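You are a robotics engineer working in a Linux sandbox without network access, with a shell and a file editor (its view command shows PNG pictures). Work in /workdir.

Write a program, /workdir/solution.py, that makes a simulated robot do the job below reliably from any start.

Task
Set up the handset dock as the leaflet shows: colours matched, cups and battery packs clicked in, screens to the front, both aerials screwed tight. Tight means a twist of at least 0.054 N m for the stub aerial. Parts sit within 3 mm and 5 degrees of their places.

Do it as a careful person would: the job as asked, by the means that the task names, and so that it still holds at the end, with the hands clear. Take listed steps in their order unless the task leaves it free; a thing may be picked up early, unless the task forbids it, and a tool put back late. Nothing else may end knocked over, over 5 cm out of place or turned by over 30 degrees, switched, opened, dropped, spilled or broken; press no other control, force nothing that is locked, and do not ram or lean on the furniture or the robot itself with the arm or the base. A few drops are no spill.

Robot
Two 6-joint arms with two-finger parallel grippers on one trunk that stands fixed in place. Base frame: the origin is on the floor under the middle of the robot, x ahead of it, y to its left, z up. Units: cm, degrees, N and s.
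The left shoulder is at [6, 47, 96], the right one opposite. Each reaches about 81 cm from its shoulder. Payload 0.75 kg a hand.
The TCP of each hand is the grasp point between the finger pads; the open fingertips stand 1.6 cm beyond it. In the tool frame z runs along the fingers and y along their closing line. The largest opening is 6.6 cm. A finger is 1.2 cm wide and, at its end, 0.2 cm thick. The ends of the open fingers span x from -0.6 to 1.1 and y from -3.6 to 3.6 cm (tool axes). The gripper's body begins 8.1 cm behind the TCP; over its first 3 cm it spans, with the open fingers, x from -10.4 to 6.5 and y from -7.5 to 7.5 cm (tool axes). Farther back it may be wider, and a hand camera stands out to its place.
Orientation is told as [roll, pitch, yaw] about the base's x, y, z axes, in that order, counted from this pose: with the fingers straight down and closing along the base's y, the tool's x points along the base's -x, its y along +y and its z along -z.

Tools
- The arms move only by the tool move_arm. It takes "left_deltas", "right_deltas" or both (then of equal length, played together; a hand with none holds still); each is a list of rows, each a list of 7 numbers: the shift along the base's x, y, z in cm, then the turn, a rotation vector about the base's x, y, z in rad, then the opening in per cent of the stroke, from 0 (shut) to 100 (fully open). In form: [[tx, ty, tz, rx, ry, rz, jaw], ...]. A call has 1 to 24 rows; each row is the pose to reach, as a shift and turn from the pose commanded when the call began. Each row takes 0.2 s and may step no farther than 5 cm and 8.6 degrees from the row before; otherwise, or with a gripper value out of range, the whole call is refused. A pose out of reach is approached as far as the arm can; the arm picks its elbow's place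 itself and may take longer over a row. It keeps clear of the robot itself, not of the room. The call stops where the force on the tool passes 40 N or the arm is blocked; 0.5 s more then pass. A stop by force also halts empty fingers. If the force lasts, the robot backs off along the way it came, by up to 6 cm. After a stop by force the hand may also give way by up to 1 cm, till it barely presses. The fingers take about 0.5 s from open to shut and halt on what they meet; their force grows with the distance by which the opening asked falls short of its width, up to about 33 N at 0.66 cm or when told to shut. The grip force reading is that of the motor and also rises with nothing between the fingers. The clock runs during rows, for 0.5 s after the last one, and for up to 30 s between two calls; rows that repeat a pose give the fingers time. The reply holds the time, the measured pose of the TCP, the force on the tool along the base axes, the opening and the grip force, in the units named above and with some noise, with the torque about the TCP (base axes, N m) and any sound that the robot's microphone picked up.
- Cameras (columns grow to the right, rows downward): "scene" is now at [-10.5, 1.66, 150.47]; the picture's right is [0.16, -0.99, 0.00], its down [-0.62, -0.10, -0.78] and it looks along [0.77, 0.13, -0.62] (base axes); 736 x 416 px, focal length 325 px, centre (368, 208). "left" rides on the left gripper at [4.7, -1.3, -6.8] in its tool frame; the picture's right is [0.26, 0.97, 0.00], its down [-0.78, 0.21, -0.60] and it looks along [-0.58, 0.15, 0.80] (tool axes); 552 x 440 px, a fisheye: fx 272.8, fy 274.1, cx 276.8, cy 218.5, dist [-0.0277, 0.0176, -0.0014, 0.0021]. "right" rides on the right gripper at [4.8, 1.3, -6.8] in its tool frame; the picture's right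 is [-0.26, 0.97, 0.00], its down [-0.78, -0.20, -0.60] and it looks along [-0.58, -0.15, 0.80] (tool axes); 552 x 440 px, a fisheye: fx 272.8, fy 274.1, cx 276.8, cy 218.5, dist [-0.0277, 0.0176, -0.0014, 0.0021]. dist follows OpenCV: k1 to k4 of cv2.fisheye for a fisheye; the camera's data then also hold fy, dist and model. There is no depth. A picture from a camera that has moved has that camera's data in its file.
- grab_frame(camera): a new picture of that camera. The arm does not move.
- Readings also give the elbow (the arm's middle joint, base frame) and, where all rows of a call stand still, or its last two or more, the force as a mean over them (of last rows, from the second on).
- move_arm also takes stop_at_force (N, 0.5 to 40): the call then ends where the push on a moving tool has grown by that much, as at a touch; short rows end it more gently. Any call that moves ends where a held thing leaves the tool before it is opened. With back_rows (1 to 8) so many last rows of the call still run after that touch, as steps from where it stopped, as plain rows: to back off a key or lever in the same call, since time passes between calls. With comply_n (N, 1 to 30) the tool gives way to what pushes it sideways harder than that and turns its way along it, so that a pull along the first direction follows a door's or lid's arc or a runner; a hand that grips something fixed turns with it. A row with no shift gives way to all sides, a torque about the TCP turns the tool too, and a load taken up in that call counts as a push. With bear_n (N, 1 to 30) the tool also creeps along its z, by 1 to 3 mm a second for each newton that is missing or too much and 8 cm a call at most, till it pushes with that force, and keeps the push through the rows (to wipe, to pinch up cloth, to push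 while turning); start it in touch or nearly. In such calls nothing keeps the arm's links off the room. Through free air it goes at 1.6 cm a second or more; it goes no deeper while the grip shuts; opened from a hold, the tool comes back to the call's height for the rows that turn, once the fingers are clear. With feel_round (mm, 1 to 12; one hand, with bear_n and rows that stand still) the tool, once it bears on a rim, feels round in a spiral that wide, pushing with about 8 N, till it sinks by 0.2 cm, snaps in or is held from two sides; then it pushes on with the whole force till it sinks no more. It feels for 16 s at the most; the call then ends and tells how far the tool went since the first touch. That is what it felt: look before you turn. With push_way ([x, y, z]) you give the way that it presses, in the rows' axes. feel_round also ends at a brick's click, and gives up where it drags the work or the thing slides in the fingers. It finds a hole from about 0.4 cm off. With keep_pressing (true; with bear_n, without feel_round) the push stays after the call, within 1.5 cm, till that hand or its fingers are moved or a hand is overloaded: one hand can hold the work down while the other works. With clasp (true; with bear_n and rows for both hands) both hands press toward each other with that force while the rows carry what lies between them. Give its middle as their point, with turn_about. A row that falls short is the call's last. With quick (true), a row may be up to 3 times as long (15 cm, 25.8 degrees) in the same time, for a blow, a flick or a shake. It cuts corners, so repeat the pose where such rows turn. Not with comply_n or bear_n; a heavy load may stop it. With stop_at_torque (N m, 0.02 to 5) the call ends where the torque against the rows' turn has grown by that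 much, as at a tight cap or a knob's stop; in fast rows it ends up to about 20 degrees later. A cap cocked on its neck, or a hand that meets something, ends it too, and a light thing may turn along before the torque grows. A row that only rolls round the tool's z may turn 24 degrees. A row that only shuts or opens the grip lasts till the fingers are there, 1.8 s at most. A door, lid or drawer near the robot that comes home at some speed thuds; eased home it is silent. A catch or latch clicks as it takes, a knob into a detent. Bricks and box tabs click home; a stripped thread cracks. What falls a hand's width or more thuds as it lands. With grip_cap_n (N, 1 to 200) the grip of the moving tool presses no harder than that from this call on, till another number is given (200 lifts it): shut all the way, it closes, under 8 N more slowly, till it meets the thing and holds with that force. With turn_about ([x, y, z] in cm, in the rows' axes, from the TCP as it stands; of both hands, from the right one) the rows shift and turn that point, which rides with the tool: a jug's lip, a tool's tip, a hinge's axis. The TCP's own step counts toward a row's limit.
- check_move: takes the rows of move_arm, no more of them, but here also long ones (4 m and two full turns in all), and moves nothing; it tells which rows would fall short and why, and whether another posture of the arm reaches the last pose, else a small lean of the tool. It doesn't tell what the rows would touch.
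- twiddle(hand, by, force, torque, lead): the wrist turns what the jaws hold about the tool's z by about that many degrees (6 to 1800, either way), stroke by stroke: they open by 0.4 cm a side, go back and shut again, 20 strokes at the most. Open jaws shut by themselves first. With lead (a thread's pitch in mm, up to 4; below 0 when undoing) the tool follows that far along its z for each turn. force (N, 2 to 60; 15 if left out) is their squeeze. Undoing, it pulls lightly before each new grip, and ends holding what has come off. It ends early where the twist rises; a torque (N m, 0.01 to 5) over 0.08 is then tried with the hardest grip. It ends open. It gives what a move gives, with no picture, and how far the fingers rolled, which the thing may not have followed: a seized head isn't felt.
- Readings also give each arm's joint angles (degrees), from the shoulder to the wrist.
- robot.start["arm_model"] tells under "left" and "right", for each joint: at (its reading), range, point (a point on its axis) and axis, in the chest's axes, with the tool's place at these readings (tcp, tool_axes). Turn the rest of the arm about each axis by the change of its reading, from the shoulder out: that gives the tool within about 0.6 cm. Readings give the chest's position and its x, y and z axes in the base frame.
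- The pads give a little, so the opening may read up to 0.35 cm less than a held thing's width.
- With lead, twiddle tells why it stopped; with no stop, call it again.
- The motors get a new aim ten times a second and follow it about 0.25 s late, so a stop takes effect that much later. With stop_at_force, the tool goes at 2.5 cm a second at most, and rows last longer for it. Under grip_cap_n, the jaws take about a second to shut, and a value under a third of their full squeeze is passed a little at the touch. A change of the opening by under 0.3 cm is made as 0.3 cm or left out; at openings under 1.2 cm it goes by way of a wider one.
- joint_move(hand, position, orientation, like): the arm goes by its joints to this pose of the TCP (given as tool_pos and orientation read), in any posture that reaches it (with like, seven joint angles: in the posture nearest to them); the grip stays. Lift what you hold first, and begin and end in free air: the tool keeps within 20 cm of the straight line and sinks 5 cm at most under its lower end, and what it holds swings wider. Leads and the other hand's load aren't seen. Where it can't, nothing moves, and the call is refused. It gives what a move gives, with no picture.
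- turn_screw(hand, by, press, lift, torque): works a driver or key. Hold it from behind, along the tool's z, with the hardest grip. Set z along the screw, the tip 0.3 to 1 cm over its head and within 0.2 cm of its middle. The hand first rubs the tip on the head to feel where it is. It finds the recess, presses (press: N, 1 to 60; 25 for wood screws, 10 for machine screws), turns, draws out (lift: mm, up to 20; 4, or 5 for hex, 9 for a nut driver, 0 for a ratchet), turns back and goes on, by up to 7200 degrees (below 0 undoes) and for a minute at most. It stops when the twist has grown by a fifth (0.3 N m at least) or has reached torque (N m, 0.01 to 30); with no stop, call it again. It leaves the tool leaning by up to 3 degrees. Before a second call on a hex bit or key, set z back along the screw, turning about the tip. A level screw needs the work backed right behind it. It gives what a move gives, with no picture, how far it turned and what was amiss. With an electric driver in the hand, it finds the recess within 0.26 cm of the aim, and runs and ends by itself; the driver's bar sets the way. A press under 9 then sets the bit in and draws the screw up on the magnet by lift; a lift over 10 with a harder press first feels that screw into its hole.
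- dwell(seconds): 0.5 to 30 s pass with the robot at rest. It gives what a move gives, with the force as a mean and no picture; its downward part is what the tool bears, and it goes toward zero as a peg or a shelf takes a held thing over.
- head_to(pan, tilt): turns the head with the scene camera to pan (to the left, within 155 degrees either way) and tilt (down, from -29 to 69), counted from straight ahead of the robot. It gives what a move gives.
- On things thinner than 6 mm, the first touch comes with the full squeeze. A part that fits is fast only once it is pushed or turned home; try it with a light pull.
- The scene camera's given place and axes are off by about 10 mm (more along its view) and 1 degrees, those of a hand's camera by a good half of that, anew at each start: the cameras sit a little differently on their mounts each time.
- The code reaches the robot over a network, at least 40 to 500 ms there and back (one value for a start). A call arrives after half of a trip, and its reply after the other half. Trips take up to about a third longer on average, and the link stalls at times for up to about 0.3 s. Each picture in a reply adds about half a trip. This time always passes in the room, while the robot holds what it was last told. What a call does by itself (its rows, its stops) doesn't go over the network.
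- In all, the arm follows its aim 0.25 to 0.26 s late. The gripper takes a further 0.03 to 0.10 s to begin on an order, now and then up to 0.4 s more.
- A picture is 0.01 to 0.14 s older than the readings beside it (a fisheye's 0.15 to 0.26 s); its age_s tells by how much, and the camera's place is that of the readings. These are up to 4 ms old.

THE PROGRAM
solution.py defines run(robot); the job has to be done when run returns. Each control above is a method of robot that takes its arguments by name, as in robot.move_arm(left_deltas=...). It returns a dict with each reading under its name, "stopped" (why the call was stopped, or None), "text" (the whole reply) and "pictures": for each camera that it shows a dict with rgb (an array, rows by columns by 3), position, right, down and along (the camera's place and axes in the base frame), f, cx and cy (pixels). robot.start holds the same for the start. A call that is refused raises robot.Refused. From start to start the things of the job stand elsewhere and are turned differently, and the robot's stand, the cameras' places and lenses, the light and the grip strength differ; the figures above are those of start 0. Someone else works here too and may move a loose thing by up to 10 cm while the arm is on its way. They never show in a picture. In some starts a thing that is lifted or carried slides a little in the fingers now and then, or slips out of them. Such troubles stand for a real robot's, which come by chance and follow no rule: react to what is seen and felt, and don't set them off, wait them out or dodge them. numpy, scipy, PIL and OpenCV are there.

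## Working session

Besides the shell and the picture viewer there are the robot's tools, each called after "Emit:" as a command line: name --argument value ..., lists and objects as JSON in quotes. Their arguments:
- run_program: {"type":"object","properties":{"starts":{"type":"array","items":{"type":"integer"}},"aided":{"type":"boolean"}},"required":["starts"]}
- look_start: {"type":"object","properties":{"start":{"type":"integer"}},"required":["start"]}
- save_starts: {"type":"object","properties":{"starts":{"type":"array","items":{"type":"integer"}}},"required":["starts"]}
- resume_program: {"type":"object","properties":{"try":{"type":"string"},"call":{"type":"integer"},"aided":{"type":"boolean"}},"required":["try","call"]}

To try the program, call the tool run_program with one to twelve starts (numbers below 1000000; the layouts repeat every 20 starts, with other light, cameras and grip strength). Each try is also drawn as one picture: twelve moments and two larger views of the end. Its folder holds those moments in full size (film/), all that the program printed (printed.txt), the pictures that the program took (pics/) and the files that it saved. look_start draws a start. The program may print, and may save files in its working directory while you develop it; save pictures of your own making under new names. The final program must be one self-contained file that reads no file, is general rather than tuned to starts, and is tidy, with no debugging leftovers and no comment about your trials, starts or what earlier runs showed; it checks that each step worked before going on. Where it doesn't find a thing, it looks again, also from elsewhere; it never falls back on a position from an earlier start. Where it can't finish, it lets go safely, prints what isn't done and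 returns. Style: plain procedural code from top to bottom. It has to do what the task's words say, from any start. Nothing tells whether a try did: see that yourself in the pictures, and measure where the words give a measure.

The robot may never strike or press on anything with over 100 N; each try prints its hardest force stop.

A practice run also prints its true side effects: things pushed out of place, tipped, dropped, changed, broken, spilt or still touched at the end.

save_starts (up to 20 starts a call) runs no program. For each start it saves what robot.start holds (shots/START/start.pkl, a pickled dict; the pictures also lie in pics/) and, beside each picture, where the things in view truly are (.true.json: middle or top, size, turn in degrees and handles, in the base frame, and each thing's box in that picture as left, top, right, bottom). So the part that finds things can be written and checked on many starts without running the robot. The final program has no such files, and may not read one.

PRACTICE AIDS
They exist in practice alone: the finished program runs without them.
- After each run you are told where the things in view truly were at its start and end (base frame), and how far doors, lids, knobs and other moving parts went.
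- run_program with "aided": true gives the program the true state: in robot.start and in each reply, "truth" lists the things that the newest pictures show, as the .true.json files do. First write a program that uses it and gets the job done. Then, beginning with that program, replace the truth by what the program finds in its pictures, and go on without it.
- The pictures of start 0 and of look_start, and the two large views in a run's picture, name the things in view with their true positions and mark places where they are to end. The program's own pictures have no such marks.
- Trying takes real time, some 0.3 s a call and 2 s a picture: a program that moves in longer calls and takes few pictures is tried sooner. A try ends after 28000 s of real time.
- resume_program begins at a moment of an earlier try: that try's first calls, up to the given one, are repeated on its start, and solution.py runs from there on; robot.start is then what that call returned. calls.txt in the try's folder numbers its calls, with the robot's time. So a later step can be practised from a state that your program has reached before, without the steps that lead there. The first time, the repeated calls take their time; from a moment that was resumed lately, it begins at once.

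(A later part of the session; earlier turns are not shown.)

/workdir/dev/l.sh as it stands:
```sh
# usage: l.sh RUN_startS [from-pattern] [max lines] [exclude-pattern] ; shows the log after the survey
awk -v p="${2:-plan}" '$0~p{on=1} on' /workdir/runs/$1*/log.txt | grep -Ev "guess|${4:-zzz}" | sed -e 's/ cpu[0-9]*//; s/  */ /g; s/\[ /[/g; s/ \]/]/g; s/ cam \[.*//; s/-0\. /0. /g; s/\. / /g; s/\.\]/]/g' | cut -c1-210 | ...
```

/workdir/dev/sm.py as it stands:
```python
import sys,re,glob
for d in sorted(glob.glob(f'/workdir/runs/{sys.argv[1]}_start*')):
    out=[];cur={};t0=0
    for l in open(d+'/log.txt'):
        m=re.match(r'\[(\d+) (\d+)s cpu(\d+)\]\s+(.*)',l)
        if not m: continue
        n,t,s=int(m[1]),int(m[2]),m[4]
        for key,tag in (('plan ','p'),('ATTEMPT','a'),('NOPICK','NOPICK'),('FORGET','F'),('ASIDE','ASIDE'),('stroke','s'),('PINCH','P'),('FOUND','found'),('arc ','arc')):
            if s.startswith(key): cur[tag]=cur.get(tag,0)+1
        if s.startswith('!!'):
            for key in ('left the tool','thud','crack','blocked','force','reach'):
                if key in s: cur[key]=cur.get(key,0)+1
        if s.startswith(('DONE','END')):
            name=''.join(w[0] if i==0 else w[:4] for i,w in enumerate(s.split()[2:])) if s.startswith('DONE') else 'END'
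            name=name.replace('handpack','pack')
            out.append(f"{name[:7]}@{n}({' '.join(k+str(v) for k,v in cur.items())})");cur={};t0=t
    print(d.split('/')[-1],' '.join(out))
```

```bash
cd /workdir; python3 dev/sm.py 036 | sed -e 's/ t[a-z]*cu@[0-9]*()//g; s/ [bgy]pack@[0-9]*(P1)//g; s/(p1 a1)//g; s/(p4 a2)//g'; python3 dev/twist.py 036; for s in 201 202 205 207 208 210 212 214 215 217 218 219; do echo $s $(grep STYLI runs/036_start$s/log.txt | tail -1 | cut -c1-90) $(grep -c "heard: pop" runs/036_start$s/log.txt); done
```

```text
036_start201 tdockan@70() gcup@105 bcup@141 ycup@176 ghand@266 bhand@355 yhand@446 tdockba@491() gstyl@665 ystyl@700 bstyl@766 laeri@1052(p2 a8 arc1 s29) raeri@1172(p1 a1 arc1 s17) tyellst@1177() tgreest@1181() tbluest@1189() END@1191()
036_start202 tdockan@75(F1 found1) gcup@108 bcup@165(p2 a1) ycup@197 ghand@280 bhand@373 yhand@459 tdockba@503() gstyl@536 ystyl@623 bstyl@737 laeri@893(p2 a2 arc1 s17) raeri@1001(p1 a1 arc1 s15) tyellst@1031() tgreest@1076() tbluest@1122() END@1123()
036_start205 tdockan@66() gcup@125(p2 a1) bcup@182(p2 a1) ycup@219 ghand@312 bhand@395 yhand@484 tdockba@530() gstyl@596 ystyl@658 bstyl@706(p2 NOPICK1 a1) laeri@869(p2 a2 arc1 s18) raeri@1028(p1 a1 arc1 s24) tyellst@1131() tgreest@1161() tbluest@1166() END@1168()
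036_start207 tdockan@99(F1 found1) gcup@158(p2 a1) bcup@223(p2 a1) ycup@278(p2 a1) ghand@368 bhand@454 yhand@575(p5 a2) gpack@734(blocked1 P1) tdockba@821() gstyl@906(p2 NOPICK1 a1) ystyl@992(p2 NOPICK1 a1) bstyl@1228(p2 NOPICK3 a1) laeri@1590(p7 NOPICK2 F3 found1 left the tool1 ASIDE1 a3 arc1 s32) END@1609(F1 found1)
036_start208 tdockan@68() gcup@103 bcup@159(p2 a1) ycup@196 ghand@281 bhand@370 yhand@457 tdockba@501() gstyl@536 ystyl@607 bstyl@649 laeri@809(p2 a1 arc1 s20) raeri@946(p1 a2 arc1 s19) tyellst@1031() tgreest@1036() tbluest@1041() END@1043()
036_start210 tdockan@101(F1 found1) gcup@137 bcup@196(p3 NOPICK1 a1) ycup@230 ghand@317 bhand@399 yhand@498 tdockba@544() gstyl@581 ystyl@615 bstyl@673 laeri@820(p2 a1 arc1 s17) raeri@1013(p1 a7 arc1 s20) tyellst@1044() tgreest@1049() tbluest@1054() END@1055()
036_start212 tdockan@71(F1 found1) gcup@106 bcup@167(p2 a1) ycup@222(p2 a1) ghand@305 bhand@390 yhand@477 tdockba@523() gstyl@575 ystyl@655 bstyl@693 laeri@887(p2 a1 arc1 s27) raeri@1005(p1 a2 arc1 s15) tyellst@1059() tgreest@1158() tbluest@1166() END@1167()
036_start214 tdockan@75(F1 found1) gcup@130(p2 a1) bcup@192(p2 a1) ycup@226 ghand@383(p5 a5 ASIDE1) bhand@475 yhand@596(p5 a2) gpack@784(blocked1 P1) tdockba@1004(blocked1) gstyl@1071 ystyl@1155(p2 NOPICK2 a1) bstyl@1242 laeri@1572(p2 a3 arc1 s44) raeri@1853(p1 a1 arc2 s30 reach1) tyellst@1907() tgreest@1954() tbluest@1984() END@1985()
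036_start215 tdockan@74(F1 found1) gcup@109 bcup@175(p3 F2 NOPICK1 found1 a1) ycup@210 ghand@301 bhand@390 yhand@478 tdockba@524() gstyl@569 ystyl@642 bstyl@709 laeri@879(p2 a2 arc1 s18) raeri@1028(p1 a1 arc1 s22) tyellst@1055() tgreest@1060() tbluest@1066() END@1067()
036_start217 tdockan@70() gcup@102 bcup@180(p3 left the tool1 ASIDE1 F2 found1 a1) ycup@218 ghand@329(p6 NOPICK1 a2 left the tool1 ASIDE1 F2 found1) bhand@417 yhand@509 tdockba@556() gstyl@591 ystyl@627 bstyl@689 laeri@881(p2 a1 arc1 s25) raeri@998(p1 a2 arc1 s15) tyellst@1002() tgreest@1007() tbluest@1107() END@1109()
036_start218 tdockan@68() gcup@101 bcup@161(p2 a1) ycup@197 ghand@312(p7 left the tool1 ASIDE1 F2 found1 NOPICK2 a2) bhand@398 yhand@503(p4 a3) tdockba@549() gstyl@582 ystyl@767 bstyl@874 laeri@1030(p2 a2 arc1 s17) raeri@1150(p1 a2 arc1 s15) tyellst@1281() tgreest@1314() tbluest@1449() END@1451()
036_start219 tdockan@69() gcup@103 bcup@162(p2 a1) ycup@197 ghand@282 bhand@368 yhand@460 tdockba@506() gstyl@564 ystyl@687(p3 NOPICK2 a1) bstyl@746 laeri@891(p2 a1 arc1 s17) raeri@1032(p1 a3 arc1 s15) tyellst@1036() tgreest@1041() tbluest@1093() END@1094()
036_start201 tilt 58 grip 25 free 0.17 +-0.02 rise [0.12 0.2  0.13] stops 000
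036_start201 tilt 11 grip 27 free 0.10 +-0.03 rise [0.07 0.07 0.06 0.07 0.06] stops 00000
036_start202 tilt 15 grip 25 free 0.14 +-0.03 rise [0.13 0.12 0.12] stops 000
036_start202 tilt 13 grip 26 free 0.09 +-0.02 rise [0.13 0.14 0.13] stops 000
036_start205 tilt 16 grip 26 free 0.11 +-0.02 rise [0.15 0.14 0.16] stops 000
036_start205 tilt 28 grip 26 free 0.05 +-0.01 rise [0.11 0.07 0.09] stops 0000
036_start207 tilt 66 grip 26 free 0.17 +-0.02 rise [0.12 0.13 0.17] stops 0000
036_start208 tilt 15 grip 31 free 0.13 +-0.02 rise [0.14 0.15 0.12] stops 000
036_start208 tilt 31 grip 31 free 0.05 +-0.01 rise [0.17 0.15 0.17] stops 000
036_start210 tilt 15 grip 25 free 0.13 +-0.01 rise [0.1  0.07 0.11] stops 000
036_start210 tilt 31 grip 26 free 0.06 +-0.01 rise [0.18 0.12 0.14] stops 000
036_start212 tilt 31 grip 26 free 0.18 +-0.04 rise [0.17 0.17 0.15] stops 000
036_start212 tilt 10 grip 26 free 0.07 +-0.02 rise [0.14 0.2  0.19] stops 000
036_start214 tilt 50 grip 29 free 0.18 +-0.02 rise [0.24 0.24 0.24] stops 0000
036_start214 tilt 47 grip 29 free 0.09 +-0.04 rise [] stops 
036_start214 tilt 46 grip 29 free 0.15 +-0.06 rise [0.17 0.14 0.12] stops 000
036_start215 tilt 15 grip 27 free 0.11 +-0.01 rise [0.1  0.06 0.09] stops 000
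036_start215 tilt 34 grip 27 free 0.06 +-0.02 rise [0.07 0.04 0.03 0.04 0.03] stops 00000
036_start217 tilt 51 grip 27 free 0.21 +-0.03 rise [0.18 0.12 0.13] stops 000
036_start217 tilt 12 grip 26 free 0.09 +-0.03 rise [0.11 0.1  0.11] stops 000
036_start218 tilt 15 grip 25 free 0.12 +-0.02 rise [0.13 0.05 0.1 ] stops 000
036_start218 tilt 14 grip 26 free 0.10 +-0.01 rise [0.11 0.11 0.16] stops 000
036_start219 tilt 15 grip 26 free 0.12 +-0.02 rise [0.13 0.11 0.11] stops 0000
036_start219 tilt 12 grip 25 free 0.08 +-0.02 rise [0.15 0.17 0.15] stops 000
201 [781 1212s cpu70] STYLI {'g': 0, 'y': 0, 'b': 0} 0
202 [1118 2088s cpu96] STYLI {'g': 0, 'y': 0, 'b': 1} 0
205 [1156 1938s cpu93] STYLI {'g': 0, 'y': 2, 'b': 0} 0
207 [1571 2928s cpu115] STYLI {'g': 5, 'y': 6, 'b': 4} 0
208 [1027 2130s cpu94] STYLI {'g': 0, 'y': 1, 'b': 0} 0
210 [1036 1965s cpu87] STYLI {'g': 0, 'y': 1, 'b': 0} 0
212 [1155 1975s cpu93] STYLI {'g': 1, 'y': 0, 'b': 0} 1
214 [1979 3496s cpu154] STYLI {'g': 0, 'y': 4, 'b': 0} 0
215 [1052 1765s cpu113] STYLI {'g': 0, 'y': 1, 'b': 0} 0
217 [1103 2248s cpu97] STYLI {'g': 0, 'y': 0, 'b': 1} 0
218 [1441 2355s cpu115] STYLI {'g': 0, 'y': 5, 'b': 1} 0
219 [1089 1820s cpu91] STYLI {'g': 0, 'y': 0, 'b': 2} 0
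```

```bash
cd /workdir; cat > dev/up.py <<'EOF'
import re,glob,sys,numpy as np
def nums(s): return [float(x) for x in re.findall(r'-?\d+\.?\d*(?:e-?\d+)?',s)]
rows=[]
for f in sorted(sum((glob.glob(f'runs/{r}_*/log.txt') for r in sys.argv[1:]),[])):
    ax=None;up=None;prev=None
    for l in open(f):
        b=l.split(']',1)[-1]
        if 'INPLACE' in b and 'stylus' in b:
            v=nums(b); ax=np.array(v[-9:]).reshape(3,3); hand=b.split()[3]; before=prev
        elif 'UPRIGHT' in b: up=nums(b)
        elif ' LEAN' in b:
            v=nums(b.split('[array')[0]); prev=v[:2]
            if up is not None:
                rows.append(dict(run=f[5:17],col=b.split()[1],ax=ax,up=up,lean=v[:2],tot=v[2],before=before if ax is not None else None,hand=hand if ax is not None else ''))
            ax=None;up=None
first=[r for r in rows if r['ax'] is None]; inp=[r for r in rows if r['ax'] is not None]
ok=lambda rs: f"{sum(r['tot']<3.3 for r in rs)}/{len(rs)} (<2: {sum(r['tot']<2 for r in rs)})"
print('first',ok(first),'inplace',ok(inp))
for name,key,edges in [('tilt',lambda r:np.degrees(np.arccos(-r['ax'][2,2])),[0,10,20,30,60]),('height',lambda r:r['up'][2],[-1,0.05,0.1,0.15,0.2,0.25,1]),('err',lambda r:np.hypot(*r['up'][:2]),[0,.02,.04,.06,.1,1]),
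   ('roll',lambda r:abs(r['ax'][1,2]),[0,.02,.05,.08,1]),('F',lambda r:np.hypot(*r['up'][6:8]),[0,4,8,12,40]),('pitch',lambda r:r['ax'][0,2],[-1,-.3,-.1,.1,.3,1]),('gap',lambda r:r['up'][-1],[0,.9,.95,1,2])]:
    print(name,[(a,ok([r for r in inp if a<=key(r)<b])) for a,b in zip(edges,edges[1:])])
for run in sorted({r['run'] for r in rows}): print(run[-3:],ok([r for r in inp if r['run']==run]),end='; ')
print()
if __name__=='__main__':
  for r in inp:
    if r['run'][-3:] in('218',):
        y=r['ax'][1,:2]/np.hypot(*r['ax'][1,:2]); x=np.array([y[1],-y[0]]); x*=np.sign(x@r['ax'][0,:2])
        print(r['col'][0],r['hand'][0],'before',np.round([r['before']@x,r['before']@y],1),'after',np.round([r['lean']@x,r['lean']@y],1),r['up'][:3],'ax',r['ax'][:,2])
EOF
python3 dev/up.py 034 035 036; grep -n "def stylus_solids" -A8 src/b_shapes.py; grep -n "HOLE_DEPTH" src/b_shapes.py
```

```text
first 19/55 (<2: 16) inplace 63/118 (<2: 51)
tilt [(0, '8/20 (<2: 8)'), (10, '18/35 (<2: 14)'), (20, '28/49 (<2: 22)'), (30, '9/14 (<2: 7)')]
height [(-1, '5/7 (<2: 5)'), (0.05, '7/11 (<2: 5)'), (0.1, '13/19 (<2: 13)'), (0.15, '8/14 (<2: 7)'), (0.2, '13/22 (<2: 9)'), (0.25, '17/45 (<2: 12)')]
err [(0, '11/16 (<2: 8)'), (0.02, '21/41 (<2: 18)'), (0.04, '20/37 (<2: 18)'), (0.06, '9/17 (<2: 6)'), (0.1, '2/7 (<2: 1)')]
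roll [(0, '23/35 (<2: 21)'), (0.02, '17/33 (<2: 13)'), (0.05, '9/27 (<2: 8)'), (0.08, '14/23 (<2: 9)')]
F [(0, '23/35 (<2: 16)'), (4, '16/41 (<2: 14)'), (8, '16/28 (<2: 13)'), (12, '8/14 (<2: 8)')]
pitch [(-1, '12/27 (<2: 8)'), (-0.3, '5/17 (<2: 4)'), (-0.1, '7/16 (<2: 7)'), (0.1, '8/13 (<2: 7)'), (0.3, '31/45 (<2: 25)')]
gap [(0, '0/0 (<2: 0)'), (0.9, '13/22 (<2: 10)'), (0.95, '50/96 (<2: 41)'), (1, '0/0 (<2: 0)')]
120 3/3 (<2: 3); 123 4/4 (<2: 4); 126 2/3 (<2: 2); 131 0/0 (<2: 0); 134 2/6 (<2: 2); 149 4/4 (<2: 3); 131 4/7 (<2: 3); 201 3/7 (<2: 2); 202 5/10 (<2: 4); 205 4/7 (<2: 4); 207 3/8 (<2: 1); 208 3/4 (<2: 2); 210 2/2 (<2: 2); 212 4/9 (<2: 3); 214 6/8 (<2: 5); 215 3/3 (<2: 3); 217 3/5 (<2: 2); 218 4/21 (<2: 3); 219 4/7 (<2: 3); 
y r before [-4.1 -1.2] after [-2.7 -4.9] [0.01, 0.02, 0.37] ax [-0.19  0.02 -0.98]
y r before [-2.7 -4.9] after [-4.9 -1.3] [0.01, -0.01, 0.36] ax [-0.21  0.08 -0.97]
y r before [-4.9 -1.3] after [-4.9 -1.2] [-0.03, 0.01, 0.38] ax [-0.17  0.02 -0.98]
y r before [-3.6 -3.4] after [ 5.3 -1.9] [-0.08, -0.08, 0.34] ax [ 0.06  0.06 -1.  ]
y r before [ 5.6 -0.4] after [ 4.5 -0.3] [-0.1, -0.3, 0.69] ax [ 0.16  0.01 -0.99]
y r before [0.2 4.5] after [2.8 3.4] [0.03, 0.01, 0.61] ax [ 0.49 -0.08 -0.87]
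b l before [ 3.8 -2.8] after [-1.5  3.9] [0.01, -0.0, 0.07] ax [ 0.44  0.05 -0.9 ]
b l before [-0.4  4.1] after [3.4 1.6] [0.05, -0.02, 0.21] ax [ 0.51 -0.07 -0.86]
b l before [2.8 2.5] after [ 3.  -0.8] [0.02, 0.0, 0.32] ax [ 0.46 -0.04 -0.89]
y r before [-2.6 -4. ] after [-4.  -0.2] [-0.03, 0.0, 0.51] ax [-0.21  0.07 -0.97]
y r before [-3.4 -2.2] after [ 3.1 -1.6] [0.0, 0.0, 0.55] ax [ 0.06  0.04 -1.  ]
y r before [-0.1  3.5] after [-3.3  5.1] [0.03, -0.01, 0.77] ax [ 0.5  -0.06 -0.86]
y r before [6.1 0.2] after [-6.5 -0.1] [0.01, 0.03, 0.73] ax [ 0.16 -0.   -0.99]
y r before [ 5.7 -3.2] after [-4.2 -0. ] [-0.0, -0.05, 0.68] ax [ 0.16  0.06 -0.99]
y r before [3.7 2.2] after [-1.5 -0.5] [-0.05, 0.03, 0.77] ax [-0.06 -0.04 -1.  ]
g l before [ 4.8 -4. ] after [-0.7  0.2] [0.02, 0.01, 0.12] ax [ 0.42  0.07 -0.9 ]
b l before [-3.8  4. ] after [-3.4  0.1] [-0.04, -0.01, 0.22] ax [-0.44 -0.07 -0.9 ]
b l before [-3.4  0. ] after [-3.9  0.2] [-0.02, 0.01, 0.35] ax [-0.45 -0.   -0.89]
b l before [-3.9  0.2] after [-4.6 -0.2] [-0.05, -0.02, 0.27] ax [-0.44 -0.   -0.9 ]
b l before [-4.6 -0.3] after [-4.1 -0.2] [-0.01, -0.06, 0.3] ax [-0.43  0.   -0.9 ]
b l before [4.1 0.2] after [-1.5 -0. ] [0.02, -0.02, 0.18] ax [ 0.44 -0.   -0.9 ]
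82:def stylus_solids(colour):
83-    return [(rod(0, 0, (0, 0.2), (0.5, 0.36), (8.4, 0.36)), colour),
84-            (rod(0, 0, (8.4, 0.52), (9.8, 0.52), (10, 0.33)), colour)]
85-
86-
87-def aerial_solids():
88-    return [(rod(0, 0, (0, 0.79), (1.45, 0.79)), "black"),
89-            (rod(0, 0, (1.45, 0.68), (8.85, 0.48), (9.2, 0.27)), "black")]
90-
12:HOLE_DEPTH, CUP_HEIGHT, BAY_MIDDLE, PACK_PROUD, THREAD_LENGTH = 2.22, 4.2, 7.21, 0.45, 0.45
```

```bash
cd /workdir; grep -n "^def \|^[A-Z_]* *=" src/c_vision.py; sed -n '/^def leeway/,/^def evidence/p' src/c_vision.py | sed -n '1,175p'; sed -n '/^def rest_leeway/,/^def /p' src/c_vision.py
```

```text
5:def project(picture, points):
20:def pixels(picture, points):
24:def lookup(image, places):
31:def paint_hull(image, places, value, grow=0):
38:def given_pose(picture):
43:def grab(camera):
53:def look(hand):
78:def tints(picture):
98:def cast_at(thing, eye, rays):
113:def cast(scene, eye, rays):
128:def present_scene():
132:def visible_edges(picture, camera, scene, thing):
161:def edge_response(picture, edges, reach):
182:def likeliest_edge(offsets, response, expected, blur):
192:def leeway(place, angle, axes=np.eye(3), pivot=np.zeros(3)):
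200:FIXED = leeway(1e-3, 1e-2)
201:SLIDING = leeway([0.7, 0.7, 0.03], [0.2, 0.2, 8])
202:LOOSE = leeway(0.5, 6)
203:DOCK_LEEWAY = leeway([0.2, 0.2, 0.01], [0.05, 0.05, 1])
204:CAMERA_LEEWAY = leeway(0.13, 0.18)
207:def fit(pictures, thing, weights, blur, camera_weights=CAMERA_LEEWAY):
252:def colour_match(pictures, thing):
267:def climb(score, poses, spread, point, rounds=5, brood=250):
278:def dock_likeness(picture, views):
299:def evidence(picture, thing):
319:def silhouette_score(thing, pictures, images, poses):
342:def rest_leeway(thing, pose):
352:def is_confirmed(thing, least=0.5):
356:def is_refuted(thing):
360:def track(picture, thing, weights, spread=2.0):
403:def rough_guesses(thing, pictures, images, low, high, height=0):
430:def fitted_flips(thing, pose, pictures):
451:def search(thing, pictures, low=BOARD_LOW, high=BOARD_HIGH, may_lean=False):
def leeway(place, angle, axes=np.eye(3), pivot=np.zeros(3)):
    """The weights that hold a pose to its place (cm) and turn (degrees) along these axes, at a pivot off its middle."""
    lever = np.eye(6)
    lever[:3, 3:] = np.cross(np.eye(3), pivot).T
    blocks = (axes / (np.ones(3) * spread) ** 2 @ axes.T for spread in (place, np.radians(angle)))
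    return lever.T @ block_diag(*blocks) @ lever


FIXED = leeway(1e-3, 1e-2)
SLIDING = leeway([0.7, 0.7, 0.03], [0.2, 0.2, 8])
LOOSE = leeway(0.5, 6)
DOCK_LEEWAY = leeway([0.2, 0.2, 0.01], [0.05, 0.05, 1])
CAMERA_LEEWAY = leeway(0.13, 0.18)


def fit(pictures, thing, weights, blur, camera_weights=CAMERA_LEEWAY):
    """Moves the thing, within its leeway, till its edges and those of its cups lie on those of the pictures.

    It gets "shown", how many of its edges between two colours were looked for, "support", the share of them
    that was found, and a "credit" for all edges found less those missed.
    Returns the cameras' poses, which give way a little too.
    """
    members = [thing] + [rider for rider in riders(thing) if rider["kind"] == "cup"]
    poses = np.array([where(thing)] + [picture["pose"] for picture in pictures])
    pivots = np.vstack([centre(thing), poses[1:, :3, 3]])
    prior = block_diag(weights, *[camera_weights] * len(pictures))
    steps, cameras = np.zeros((len(poses), 6)), poses[1:]
    thing.update(support=0, shown=0, credit=0)
    for width in np.r_[np.geomspace(blur, 1, 1 + int(np.ceil(np.log(blur) / 0.6))), 1]:
        scene, found = present_scene(), []
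        for k, j in grid(np.arange(len(pictures)), np.arange(len(members))):
            edges = visible_edges(pictures[k], cameras[k], scene, members[j])
            if len(edges["points"]):
                slopes = np.zeros((len(edges["points"]), len(poses), 6))
                for index, sign in ((0, 1), (k + 1, -1)):
                    levers = edges["points"] - pivots[index]
                    slopes[:, index] = sign * np.c_[edges["rate"], np.cross(levers, edges["rate"])]
                offsets, response, weight = edge_response(pictures[k], edges, int(2 * width + 2))
                found.append((slopes.reshape(len(weight), -1), response, weight,
                              norm(edges["rate"]), norm(edges["colour"]) > 0.05, edges["length"]))
        if not found:
            break
        slopes, response, weight, scale, painted, length = (np.concatenate(column) for column in zip(*found))
        change = np.zeros(steps.size)
        for _ in range(3):
            target, sure = likeliest_edge(offsets, response, slopes @ change, width)
            weighted = slopes.T * weight * sure / (2 * width) ** 2
            change = np.linalg.solve(weighted @ slopes + prior, weighted @ target - prior @ steps.ravel())
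        steps += change.reshape(-1, 6)
        is_close = np.abs(offsets - (slopes @ change)[:, None]) < np.maximum(0.8, 0.05 * scale)[:, None]
        met = (response * is_close).max(1) > 0.4
        count = weight ** 2 * painted
        thing.update(shown=count.sum(), support=count @ met / (count.sum() + 3),
                     credit=count @ (met - 0.45) + (0.9 * length * ~painted) @ (met - 0.3))
        fitted, *cameras = moved(poses, steps, pivots)
        set_pose(thing, fitted)
    dev_fit(pictures, [(thing, weights)], poses, steps)  # DEV
    return cameras


def colour_match(pictures, thing):
    """The share of the thing's visible surface that has the colour it should have."""
    points = apply(where(thing), thing["middle"] + thing["half"] * RANDOM.uniform(-1, 1, (800, 3)))
    scene, right, looked_at = present_scene(), 0, 0
    for picture in pictures:
        eye, places = picture["pose"][:3, 3], pixels(picture, points)
        seen = cast(scene, eye, unit(points - eye))
        visible = (seen["name"] == thing["name"]) & (seen["tint"] > 0) & (lookup(picture["hidden"], places) == 0)
        right += (visible & (lookup(tints(picture), places) == seen["tint"])).sum()
        looked_at += visible.sum()
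    return right / (looked_at + 10)


# ---------------------------------------------------------------- searching pictures

def climb(score, poses, spread, point, rounds=5, brood=250):
    """The best pose that random steps of shrinking size, turning about a point of the pose, lead to."""
    for k in range(rounds):
        best = poses[np.argsort(-score(poses))[:8]]
        parents = best[RANDOM.integers(len(best), size=brood)]
        steps = RANDOM.normal(size=(brood, 6)) * spread * 0.1 ** (k / rounds)
        poses = np.concatenate([best, moved(parents, steps, apply(parents, point))])
    scores = score(poses)
    return poses[scores.argmax()], scores.max()


def dock_likeness(picture, views):
    """For poses of the dock in the camera's axes, how well its colours and the wood about it match the picture."""
    if "pattern" not in LINK:
        on_labels = np.add.outer(list(BAYS.values()), [-3.2, -1.8, 1.0, 2.3]).ravel()
        points = np.r_[grid(np.arange(-9, 9.1, 2.0), np.arange(-19.25, 20, 3.5), [DOCK_TOP]),
                       grid([-4.4, -3.0], on_labels, [DOCK_TOP])]
        scene = [(THINGS[name], np.eye(4)) for name in ("board", "dock")]
        LINK["pattern"] = points, cast(scene, 1e2 * Z, unit(points - 1e2 * Z))["paint"]
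    points, paint = LINK["pattern"]
    if "soft" not in picture:
        picture["soft"] = cv2.GaussianBlur(picture["log"], (0, 0), 1.5)
    places = project(picture, apply(views, points))
    shown = (lookup(picture["hidden"], places) == 0)[..., None]
    count = shown.sum(1, keepdims=True) + 1e-6
    seen, due = ((colours - (colours * shown).sum(1, keepdims=True) / count) * shown
                 for colours in (lookup(picture["soft"], places), paint))
    seen, due = (colours - 0.6 * colours.mean(2, keepdims=True) for colours in (seen, due))
    match = (seen * due).sum((1, 2)) / np.sqrt((seen ** 2).sum((1, 2)) * (due ** 2).sum((1, 2)) + 1e-6)
    return match * np.minimum(count.ravel() / len(points) * 2, 1)


def evidence(picture, thing):
def rest_leeway(thing, pose):
    """How a thing that rests in about this pose can be off it."""
    if thing["kind"] == "stylus" and pose[2, 2] > 0.7:
        return leeway([0.2, 0.2, 0.1], [12, 12, 1], pivot=-3.7 * pose[:3, 2])
    is_leaning = 0.1 < abs(pose[2, 2]) < 0.7 if thing["is_rod"] else np.abs(pose[2, :3]).max() < 0.997
    if is_leaning or apply(pose, corners(thing))[:, 2].min() > 1:
        return LOOSE
    return leeway([0.7, 0.7, 0.2], [2, 2, 8]) if thing["is_rod"] and pose[2, 2] < 0.7 else SLIDING


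def is_confirmed(thing, least=0.5):
```

```bash
cd /workdir; sh dev/l.sh 036_start218 "INPLACE yellow" 75 "move_arm|grab" | cut -c1-190 | head -42
```

```text
[621 992s] INPLACE yellow stylus right -0.79 [-0.01 0 8.98] [-0.95 -0.24 -0.19 -0.25 0.97 0.02 0.18 0.07 -0.98]
[624 1001s] fit 205 [624] | yellow stylus 0.97 84 [-0.07 0.04 0.04] [0.1 0.2 0]
[624 1001s] TRUTH yellow stylus [-3.4 -14 5.7] mine-true [0.04 0.01 0.08] yaw 54.0 tilt 4
[627 1003s] fit 206 [627] | yellow stylus 0.97 88 [-0.05 -0.01 0.02] [0 0.6 0]
[627 1003s] TRUTH yellow stylus [-3.4 -14 5.7] mine-true [-0.01 0 0.11] yaw 54.0 tilt 4
[632 1008s] fit 207 [632] | yellow stylus 0.96 65 [-0.1 0 0.06] [-0.5 0 0.1]
[632 1008s] TRUTH yellow stylus [-3.4 -14 5.7] mine-true [-0.11 0.03 0.17] yaw 54.0 tilt 4
[632 1008s] fit 208 [632] | dock 0.97 513 [0 0.07 -0] [0 0 0.2]
[632 1008s] TRUTH dock [0 0 2] mine-true [0.07 0.04 -0.01] yaw 0.0 tilt 0
[640 1016s] UPRIGHT [0.01 0.02 0.37] [-0.2 0.1 -165.2] F [1 2 1] M [-0.24, 0.13, -0.06] gap 0.97
[645 1023s] STYLI {'g': 2, 'y': 6}
[646 1023s] fit 209 [646] | dock 0.97 732 [-0.02 0.02 0] [0 0 -0]
[646 1023s] TRUTH dock [0 0 2] mine-true [0.05 0.06 -0.01] yaw 0.0 tilt 0
[646 1023s] fit 210 [646] | yellow stylus 0.97 90 [0.14 -0.32 0] [4.3 2.1 0]
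[646 1023s] TRUTH yellow stylus [-3.4 -14.3 5.7] mine-true [0.01 0.07 0.39] yaw 55.0 tilt 6
[649 1032s] fit 211 [649] | dock 0.73 212 [0.05 -0.11 0] [0 0 -0.2]
[649 1032s] TRUTH dock [0 0 2] mine-true [0.1 -0.04 -0.01] yaw 0.0 tilt 0
[649 1032s] fit 212 [649] | dock 0.09 229 [0.04 0.01 0] [0 0 0.1]
[649 1032s] TRUTH dock [0 0 2] mine-true [-2.72 3.09 -0.01] yaw 0.0 tilt 0
[649 1032s] fit 213 [649] | dock 0.75 211 [0.03 -0.08 -0] [0 0 -3.3]
[649 1032s] TRUTH dock [0 0 2] mine-true [0.02 -0.08 0] yaw 0.0 tilt 0
[649 1032s] fit 214 [649] | dock 0.76 211 [0.38 -0.39 0] [0 0 -2.2]
[649 1032s] TRUTH dock [0 0 2] mine-true [-0.19 0.1 0.01] yaw 0.0 tilt 0
[649 1032s] fit 215 [649] | dock 0.76 210 [-0.22 0.23 0] [0 0 3]
[649 1032s] TRUTH dock [0 0 2] mine-true [0.38 -0.2 0.01] yaw 0.0 tilt 0
[649 1032s] fit 216 [649] | yellow stylus 0.97 85 [0.22 -0.04 -0.03] [0.5 3.5 -0]
[649 1032s] TRUTH yellow stylus [-3.4 -14.3 5.7] mine-true [0.24 -0.06 0.37] yaw 55.0 tilt 6
[649 1032s] fit 217 [646, 649] | yellow stylus 0.98 173 [-0.14 0.07 -0.06] [-0.8 -1.8 -0]
[649 1032s] LEAN yellow [3.86 -4.05] 5.6 [array([-0.47, -0.14, 0.87]), array([0.69, -0.35, 0.63])] {'g': 2, 'y': 6}
[649 1032s] INPLACE yellow stylus right -0.77 [0.01 0 8.98] [-0.95 -0.23 -0.21 -0.25 0.96 0.08 0.18 0.13 -0.97]
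[652 1042s] fit 218 [652] | yellow stylus 0.97 84 [-0.11 0.04 0.01] [0.3 -0.9 -0]
[652 1042s] TRUTH yellow stylus [-3.4 -14.3 5.7] mine-true [-0.01 0.05 0.32] yaw 55.0 tilt 6
[655 1045s] fit 219 [655] | yellow stylus 0.96 90 [-0.04 0 -0] [0.1 0.4 0]
[655 1045s] TRUTH yellow stylus [-3.4 -14.3 5.7] mine-true [-0.05 0.05 0.31] yaw 55.0 tilt 6
[657 1047s] STYLI {'g': 2, 'y': 5}
[658 1047s] fit 220 [658] | yellow stylus 0.96 66 [-0.07 -0.03 0.05] [-1.1 0.4 0.1]
[658 1047s] TRUTH yellow stylus [-3.4 -14.2 5.7] mine-true [-0.14 -0.01 0.38] yaw 55.0 tilt 5
[658 1047s] fit 221 [658] | dock 0.97 562 [-0.03 0.06 0] [0 0 0.2]
[658 1047s] TRUTH dock [0 0 2] mine-true [0.07 0.02 -0.01] yaw 0.0 tilt 0
[664 1054s] UPRIGHT [0.01 -0.01 0.36] [0 0 14.7] F [3 3 1] M [-0.24, 0.19, 0.0] gap 0.95
[669 1061s] STYLI {'g': 2, 'y': 4}
[670 1061s] fit 222 [670] | dock 0.97 366 [-0.06 0.04 -0] [0 0 0.1]
```

```bash
cd /workdir; sed -n 43,76p src/c_vision.py; sed -n 352,400p src/c_vision.py; grep -n "def tool" -A8 src/a_base.py;  grep -n "def attach" -A8 src/b_shapes.py
```

```text
def grab(camera):
    picture = dict(LINK["robot"].grab_frame(camera=camera)["pictures"][camera])
    picture["log"] = cv2.GaussianBlur(np.log(np.asarray(picture["rgb"], np.float32) + 10), (0, 0), 0.6)
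    picture["hidden"] = np.ones(picture["log"].shape[:2], np.uint8)
    picture["hidden"][4:-4, 4:-4] = 0
    picture["pose"] = given_pose(picture)
    dev_picture(camera, picture)  # DEV
    return picture


def look(hand):
    """A picture from the hand's camera, with its true pose and with what the robot hides marked."""
    picture, arm = grab(hand), ARM[hand]
    joints = solve_joints(inv(SHOULDER[hand]) @ picture["pose"] @ inv(arm["given_mount"]), True)
    picture.update(hand=hand, joints=joints, pose=tool(hand, joints) @ arm["mount"])
    hidden = picture["hidden"]
    rows, columns = np.indices(hidden.shape)
    hidden[np.hypot(columns - picture["cx"], rows - picture["cy"]) > 276] = 1
    heights = np.linspace(FINGER[0, 0], FINGER[-1, 0], 16)
    half, inner, outer = (np.interp(-heights, -FINGER[:, 0], FINGER[:, k]) for k in (1, 2, 3))
    for side in (-1, 1):
        rings = np.stack([np.c_[PAD[0] + edge * half, side * (opening(hand) / 2 + face), heights]
                          for edge in (-1, 0, 1) for face in (inner, outer)], 1)
        rings = project(picture, apply(inv(arm["mount"]), rings))
        for k in range(len(rings) - 1):
            paint_hull(hidden, rings[k:k + 2].reshape(-1, 2), 1, 4)
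    other = other_hand(hand)
    centres, radii = arm_spheres(other, sensed(other)[None], opening(other))
    for point, radius in zip(apply(inv(picture["pose"]), centres[0]), radii):
        if point[2] > radius:
            place = project(picture, point).round().astype(int)
            cv2.circle(hidden, tuple(place.tolist()), int(1.2 * picture["f"] * (radius + 0.7) / norm(point)), 1, -1)
    return picture

def is_confirmed(thing, least=0.5):
    return thing["support"] > least and thing["shown"] > 15


def is_refuted(thing):
    return thing["support"] < 0.35 and thing["shown"] > 15 and thing["credit"] < 0


def track(picture, thing, weights, spread=2.0):
    """Fits a thing that should lie within its leeway, or so many times that; if held, it may have slid down.

    Returns whether it was found there, or None if too little of it is in view to tell.
    A thing that isn't in the hand also corrects the arm's model for the posture of this, the hand's newest picture.
    """
    arm, expected = ARM[picture["hand"]], where(thing)
    is_held, is_dock = rides_on(thing, picture["hand"]), thing["name"] == "dock"

    def fit_from(pose, handicap):
        set_pose(thing, pose)
        camera = fit([picture], thing, weights, 8, FIXED if is_held or "pinned" in picture else CAMERA_LEEWAY)[0]
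        state = {key: thing[key] for key in ("at", "support", "shown", "credit")}
        return thing["credit"] - handicap * thing["shown"], state, camera
    results = [fit_from(expected, 0)]
    if thing["shown"] <= 15:
        set_pose(thing, expected)
        return None
    if thing["support"] < 0.75:
        set_pose(thing, expected)
        steps = spread * RANDOM.multivariate_normal(np.zeros(6), np.linalg.inv(weights), 1500)
        poses = moved(expected, steps, centre(thing))
        if is_dock:
            poses[0] = climb(lambda poses: dock_likeness(picture, inv(picture["pose"]) @ poses),
                             poses, [1, 1, 0, 0, 0, 0.05], np.zeros(3))[0]
        else:
            poses = poses[np.argsort(-silhouette_score(thing, [picture], [evidence(picture, thing)], poses))]
        results += [fit_from(pose, 0.2 if is_held else 0.05) for pose in poses[:4]]
        for slide in np.arange(0.6, 4.5, 0.6) if is_held else ():
            results.append(fit_from(shift(*slide * tool(picture["hand"])[:3, :3] @ arm["down"]) @ expected, 0.2))
    _, best, camera = max(results, key=lambda result: result[0])
    thing.update(best)
    is_as_taken = is_held and best is results[0][1]
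    is_plain = is_dock or thing["support"] > (0.55 if is_as_taken else 0.8)
    if not is_confirmed(thing, 0.35 if is_as_taken else 0.5) or not (is_plain or colour_match([picture], thing) > 0.5):
        set_pose(thing, expected)
        return False
    if not is_held:
        arm["base"] = camera @ inv(links(picture["joints"] + arm["offset"])[2] @ arm["mount"])
        picture.update(pose=camera, pinned=True)
    return True
143:def tool(hand, joints=None):
144-    """Where the tool truly is when the motors report these joint angles."""
145-    joints = sensed(hand) if joints is None else joints
146-    return ARM[hand]["base"] @ links(joints + ARM[hand]["offset"])[2]
147-
148-
149-def joints_for(hand, pose):
150-    return solve_joints(inv(ARM[hand]["base"]) @ pose) - ARM[hand]["offset"]
151-
164:def attach(thing, name, pose=None):
165-    pose = where(thing) if pose is None else pose
166-    thing["on"] = name
167-    set_pose(thing, pose)
168-
169-
170-def rides_on(thing, name):
171-    return thing["on"] == name or (thing["on"] in THINGS and rides_on(THINGS[thing["on"]], name))
172-
```

```bash
cd /workdir; grep -E "LEAN|INPLACE|STYLI" runs/036_start218/log.txt | sed -e 's/ cpu[0-9]*//; s/  */ /g; s/\[array.*//' | cut -c1-70 | tail -32 | head -14;  grep -E "STYLI" runs/036_start218/log.txt | tail -8; grep -B12 -A6 "heard: pop" runs/036_start212/log.txt | sed -e 's/ cpu[0-9]*//; s/  */ /g' | cut -c1-170
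```

```text
[1206 1980s] STYLI {'g': 6, 'y': 4, 'b': 5}
[1213 1988s] STYLI {'g': 6, 'y': 6, 'b': 5}
[1217 1997s] LEAN yellow [-4.37 -4.2 ] 5.99 
[1217 1997s] INPLACE yellow stylus right -0.8 [-0.01 0. 8.98] [-0.69 -
[1226 2008s] STYLI {'g': 6, 'y': 5, 'b': 6}
[1233 2018s] STYLI {'g': 6, 'y': 6, 'b': 6}
[1236 2023s] LEAN yellow [4.56 4.62] 6.58 
[1236 2023s] INPLACE yellow stylus right -0.79 [-0.01 0. 8.98] [ 0.94 
[1253 2049s] STYLI {'g': 6, 'y': 5, 'b': 6}
[1257 2056s] LEAN yellow [-4.08 -1.15] 4.18 
[1257 2056s] INPLACE yellow stylus right -0.79 [0. 0. 8.98] [-0.69 -0.
[1266 2069s] STYLI {'g': 6, 'y': 4, 'b': 6}
[1278 2082s] STYLI {'g': 6, 'y': 2, 'b': 6}
[1281 2087s] LEAN yellow [1.41 0.76] 1.69 
[1233 2018s cpu99]    STYLI {'g': 6, 'y': 6, 'b': 6}
[1253 2049s cpu100]    STYLI {'g': 6, 'y': 5, 'b': 6}
[1266 2069s cpu101]    STYLI {'g': 6, 'y': 4, 'b': 6}
[1278 2082s cpu102]    STYLI {'g': 6, 'y': 2, 'b': 6}
[1310 2142s cpu104]    STYLI {'g': 1, 'y': 2, 'b': 6}
[1332 2184s cpu107]    STYLI {'g': 0, 'y': 2, 'b': 5}
[1340 2194s cpu108]    STYLI {'g': 0, 'y': 5, 'b': 4}
[1441 2355s cpu115]    STYLI {'g': 0, 'y': 5, 'b': 1}
[629 1044s] fit 241 [626, 629] | yellow stylus 0.98 132 [-0.07 0.05 -0.01] [-0.4 -0.8 -0. ] cam [ 0.06 -0.05 -0.02] [-0. -0. -0.]
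[629 1044s] LEAN yellow [-3.59 -1.23] 3.77 [array([-0.34, -0.02, 0.94]), array([ 0.7 , -0.42, 0.57])] {'g': 2, 'y': 4}
[629 1044s] INPLACE yellow stylus right -0.79 [0.01 0. 8.98] [-0.85 -0.49 0.2 -0.5 0.87 -0.01 -0.16 -0.11 -0.98]
[632 1054s] fit 242 [632] | yellow stylus 0.88 21 [-0.03 0.03 0.01] [ 0. 0.7 -0. ] cam [ 0.03 -0.01 -0.01] [-0. -0. -0.]
[632 1054s] TRUTH yellow stylus [ -3.9 -14.1 5.7] mine-true [ 0.01 -0. 0.23] yaw 152.0 tilt 4
[636 1058s] fit 243 [636] | yellow stylus 0.90 39 [-0.07 -0.01 0.01] [ 0.1 0.3 -0. ] cam [ 0.04 0. -0.02] [ 0. -0. -0.]
[636 1058s] TRUTH yellow stylus [ -3.9 -14.1 5.7] mine-true [-0.06 -0.02 0.24] yaw 152.0 tilt 4
[638 1060s] STYLI {'g': 2, 'y': 3}
[639 1060s] fit 244 [639] | yellow stylus 0.83 25 [0.05 0.06 0.02] [-0.6 1.3 0. ] cam [ 0. -0. -0.] [-0. -0. -0.]
[639 1060s] TRUTH yellow stylus [ -3.8 -14.1 5.7] mine-true [-0.11 0.03 0.26] yaw 157.0 tilt 3
[639 1060s] fit 245 [639] | dock 0.97 186 [ 0.03 0.04 -0. ] [0. 0. 0.1] cam [-0.01 -0.02 0.03] [-0. -0. -0.]
[639 1060s] TRUTH dock [0. 0. 2.] mine-true [ 0.1 -0.02 -0.02] yaw 0.0 tilt 0
[642 1064s] !! move_arm None ['heard: pop']
[643 1065s] !! move_arm None ['heard: snap']
[647 1069s] UPRIGHT [-0.09 -0.04 0.31] [ -0.2 0. -150.1] F [-3. -2. 1.] M [-0.18, 0.0, -0.03] gap 0.99
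[652 1077s] STYLI {'g': 2, 'y': 1}
[653 1077s] fit 246 [653] | dock 0.95 313 [-0.03 0.02 -0. ] [ 0. 0. -0.1] cam [ 0.01 -0.01 0. ] [-0. -0. -0.]
[653 1077s] TRUTH dock [0. 0. 2.] mine-true [ 0.07 -0. -0.02] yaw 0.0 tilt 0
[653 1077s] fit 247 [653] | yellow stylus 0.87 34 [0. 0. 0.] [-0.1 -0. -0. ] cam [-0. 0. -0.] [0. 0. 0.]
```

```bash
cd /workdir; for s in 207 214; do echo == $s; sh dev/l.sh 036_start$s "SHOVE dock" 5000 | grep -E "SHOVE|DOCK|blocked|PINCH|reach" | cut -c1-170; done; sh dev/l.sh 036_start214 "SHOVE dock" 5000 | grep -E -B9 -A2 "blocked" | cut -c1-170
```

```text
== 207
[607 1121s] SHOVE dock right [-4.07 -17.59 1.33] [0.01 7.2 -0.01] 0.66 z [0.22 0.13 -0.97] x [-0.27 0.96 0.07]
[642 1200s] DOCK [0.8 6.44 -0.01 0 0 -0.05]
[642 1200s] SHOVE dock right [2.93 -11.38 1.32] [0.34 6.8 -0.01] 0.44 z [0.31 0.48 -0.82] x [-0.8 -0.33 -0.5]
[663 1241s] !! move_arm stopped in row 5 (right hand): the arm was blocked (hand on something outside); the commanded pose is now the measured one ['stopped in row 5 (rig
[672 1260s] DOCK [0.79 7.52 0 0 0 -0.03]
[672 1260s] SHOVE dock right [2.24 -10.23 1.34] [0.18 5.75 -0.01] 0.29 z [0.3 0.49 -0.82] x [-0.52 0.8 0.29]
[707 1334s] DOCK [0.79 12.3 0 0 0 -0]
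[729 1374s] PINCH 3.44 [0.19 -0.36 1.11 -0.01 -0.01 -0]
[734 1382s] SHOVE dock left [0.79 30.01 1.26] [0.01 -7.3 0.01] 0.04 z [0.21 -0.37 -0.91] x [-0.83 0.43 -0.37]
[783 1473s] DOCK [0.93 6.11 0.01 0 0 -0.01]
[783 1473s] SHOVE dock left [1.04 23.81 1.27] [-0.05 -7.21 0.01] 0.06 z [0.21 -0.37 -0.91] x [-0.82 0.43 -0.37]
[821 1549s] DOCK [0.93 -0.17 0.02 0 0 -0.02]
[1231 2234s] DOCK [1.02 0.04 0.02 0 0 -0.01]
[1351 2464s] DOCK [0.96 0.07 0.02 0 0 -0.01]
[1353 2468s] DOCK [1 0.07 0.02 0 0 -0.01]
[1594 2984s] DOCK [0.59 0.29 0.03 0 0 0.03]
[1602 3009s] DOCK [0.5 0.2 0.03 0 0 0.03]
[1604 3014s] DOCK [0.52 0.25 0.03 0 0 0.03]
[1606 3018s] DOCK [0.56 0.23 0.03 0 0 0.03]
[1608 3021s] DOCK [0.57 0.24 0.03 0 0 0.03]
== 214
[629 1098s] SHOVE dock right [-4.07 -17.7 1.31] [0.01 7.2 -0] 0.61 z [0.22 0.13 -0.97] x [-0.26 0.96 0.07]
[664 1172s] DOCK [0.77 6.5 0 0 0 -0.06]
[664 1172s] SHOVE dock right [3.69 -11.41 1.31] [0.42 6.9 -0] 0.16 z [0.32 0.48 -0.82] x [-0.81 -0.32 -0.5]
[686 1213s] !! move_arm stopped in row 4 (right hand): the arm was blocked; the commanded pose is now the measured one ['stopped in row 4 (right hand): the arm was blocke
[695 1231s] DOCK [0.83 7.43 0.03 0 0 -0.04]
[695 1231s] SHOVE dock right [3.05 -10.39 1.32] [0.28 6.45 -0] 0.13 z [0.31 0.48 -0.82] x [-0.8 -0.33 -0.5]
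[729 1299s] DOCK [0.25 13.05 0.03 0 0 0.01]
[729 1299s] SHOVE dock right [-0.59 -4.65 1.33] [-0.05 6.14 -0] 0.16 z [0.28 0.5 -0.82] x [-0.96 0.07 -0.29]
[763 1371s] DOCK [0.2 18.03 0.03 0 0 -0.03]
[779 1400s] PINCH 3.42 [-0.06 -0.18 -0.05 0 0 -0]
[784 1407s] SHOVE dock left [-1.29 35.82 1.32] [-0.21 -7.22 0] 0.03 z [-0.01 -0.42 -0.91] x [0.52 0.77 -0.37]
[805 1453s] DOCK [0.17 18.1 0.04 0 0 -0.03]
[805 1453s] SHOVE dock left [-1.31 35.85 1.36] [-0.21 -7.23 -0] 0.03 z [-0.02 -0.42 -0.91] x [0.52 0.77 -0.37]
[827 1499s] DOCK [0.19 18.22 0.05 0 0 -0.02]
[827 1499s] SHOVE dock left [-1.37 35.96 1.42] [-0.18 -7.27 -0.02] 0.05 z [-0.01 -0.42 -0.91] x [0.52 0.77 -0.37]
[863 1574s] DOCK [0.29 11.99 0.03 0 0 0.03]
[863 1574s] SHOVE dock left [1.84 29.74 1.38] [0.18 -7.19 -0.02] 0.05 z [0.01 -0.42 -0.91] x [0.52 -0.77 0.36]
[913 1663s] DOCK [-0.09 5.26 0.02 0 0 -0.02]
[913 1663s] SHOVE dock left [-0.74 22.97 1.37] [-0.12 -6.46 -0.02] 0.06 z [0.2 -0.37 -0.91] x [0.54 0.82 -0.21]
[936 1710s] DOCK [1.27 5.45 0 0 0 0.08]
[936 1710s] SHOVE dock left [3.77 23.42 1.38] [0.55 -6.5 -0.03] 0.33 z [0.24 -0.34 -0.91] x [0.52 -0.75 0.42]
[961 1759s] !! move_arm stopped in row 4 (left hand): the arm was blocked (hand on something outside); the commanded pose is now the measured one ['stopped in row 4 (left
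[970 1779s] DOCK [-0.17 3.21 -0.01 0 0 -0.05]
[970 1779s] SHOVE dock left [-3.21 21.1 1.37] [-0.24 -4.4 -0.02] 0.14 z [0.12 -0.23 -0.97] x [0.07 0.97 -0.22]
[1004 1848s] DOCK [0.06 -0.83 -0.02 0 0 0]
[1245 2234s] DOCK [0.06 -0.87 -0.01 0 0 0]
[1576 2771s] DOCK [-1.25 -0.5 -0.04 0 0 0.1]
[1770 3100s] !! move_arm None ['right hand out of reach, approached as far as the arm can: row 24 (row 24: joint 4 at its end (1 is at the shoulder); short by 0.7 cm and 
[1779 3118s] DOCK [-5.22 -3.12 0.02 0 0 -0.17]
[664 1172s] TRUTH dock [0.8 6.5 2] mine-true [-0.03 0 -0.02] yaw -4.0 tilt 0
[664 1172s] DOCK [0.77 6.5 0 0 0 -0.06]
[664 1172s] SHOVE dock right [3.69 -11.41 1.31] [0.42 6.9 -0] 0.16 z [0.32 0.48 -0.82] x [-0.81 -0.32 -0.5]
[664 1172s] HOLD left [-15 36 1] -5.36 z [0 -0.17 -0.98] x [0 -0.98 0.17]
[681 1203s] shoved [0 0 0] [-0.05 0.07 -0.11] [0.1 -0.14 0] [-7.8, -2.6, 3.7] [-15.13 36.06 0.01] [-0.2, -0.7, 19.9]
[682 1204s] shoved [0.06 0.99 -0] [0.01 -0.19 0.01] [0.09 0.24 0] [-9.3, -5.0, 2.2] [-15.13 36.06 0.01] [0.5, 0.2, 19.7]
[683 1206s] shoved [0.12 1.97 -0] [0.32 -1 -0.15] [-0.56 2.23 0] [-12.7, -7.7, 3.2] [-15.12 36.06 0.01] [-0.3, -0.7, 19.9]
[684 1208s] shoved [0.18 2.96 -0] [0.62 -1.98 -0.41] [-1.8 6.18 0] [-13.6, -14.6, 4.5] [-15.12 36.08 -0] [-0.4, 0.6, 19.4]
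[685 1212s] shoved [0.24 3.94 -0] [0.8 -2.05 -0.29] [-3.39 10.29 0] [-12.0, -20.6, 4.1] [-15.1 36.1 -0] [0.2, 1.3, 18.5]
[686 1213s] !! move_arm stopped in row 4 (right hand): the arm was blocked; the commanded pose is now the measured one ['stopped in row 4 (right hand): the arm was blocke
[695 1231s] fit 208 [695] | dock 0.33 747 [0.14 0.02 -0] [0 0 0.8]
[695 1231s] TRUTH dock [0.8 7.4 2] mine-true [0.46 4.82 -0.02] yaw -2.0 tilt 0
--
[936 1710s] DOCK [1.27 5.45 0 0 0 0.08]
[936 1710s] SHOVE dock left [3.77 23.42 1.38] [0.55 -6.5 -0.03] 0.33 z [0.24 -0.34 -0.91] x [0.52 -0.75 0.42]
[936 1710s] HOLD right [-15 -36 1] -5.36 z [0 0.17 -0.98] x [-0.97 0.25 0.04]
[955 1747s] shoved [0 0 0] [-0.09 0.25 -0.09] [0.18 -0.49 0] [-8.9, 4.2, 2.5] [-14.87 -36.07 0.16] [-2.3, -1.8, 22.3]
[956 1748s] shoved [0.08 -0.93 -0] [-0.22 -0.02 0] [0.61 -0.45 0] [-9.8, 5.0, 1.8] [-14.87 -36.07 0.16] [-1.5, -0.7, 22.0]
[957 1750s] shoved [0.16 -1.86 -0.01] [0.12 0.64 -0.09] [0.37 -1.73 0] [-11.6, 7.2, 2.5] [-14.86 -36.07 0.16] [-2.4, -0.5, 20.7]
[958 1752s] shoved [0.24 -2.79 -0.01] [0.28 1.54 -0.22] [-0.2 -4.81 0] [-13.8, 13.9, 5.7] [-14.86 -36.08 0.16] [-1.8, -1.8, 20.0]
[959 1755s] shoved [0.31 -3.71 -0.02] [0.63 2.1 -0.16] [-1.46 -9.02 0] [-14.8, 19.3, 6.3] [-14.85 -36.09 0.15] [-1.5, -2.4, 21.9]
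[960 1758s] shoved [0.39 -4.64 -0.02] [0.53 1.26 0.01] [-2.52 -11.55 0] [-10.8, 22.9, 5.2] [-14.86 -36.11 0.15] [-2.0, -1.8, 21.1]
[961 1759s] !! move_arm stopped in row 4 (left hand): the arm was blocked (hand on something outside); the commanded pose is now the measured one ['stopped in row 4 (left
[970 1779s] fit 233 [970] | dock 0.15 909 [-0.16 -0.39 0] [0 0 1.2]
[970 1779s] TRUTH dock [-0.2 3.1 2] mine-true [1.77 -3.35 -0.04] yaw -3.0 tilt 0
```

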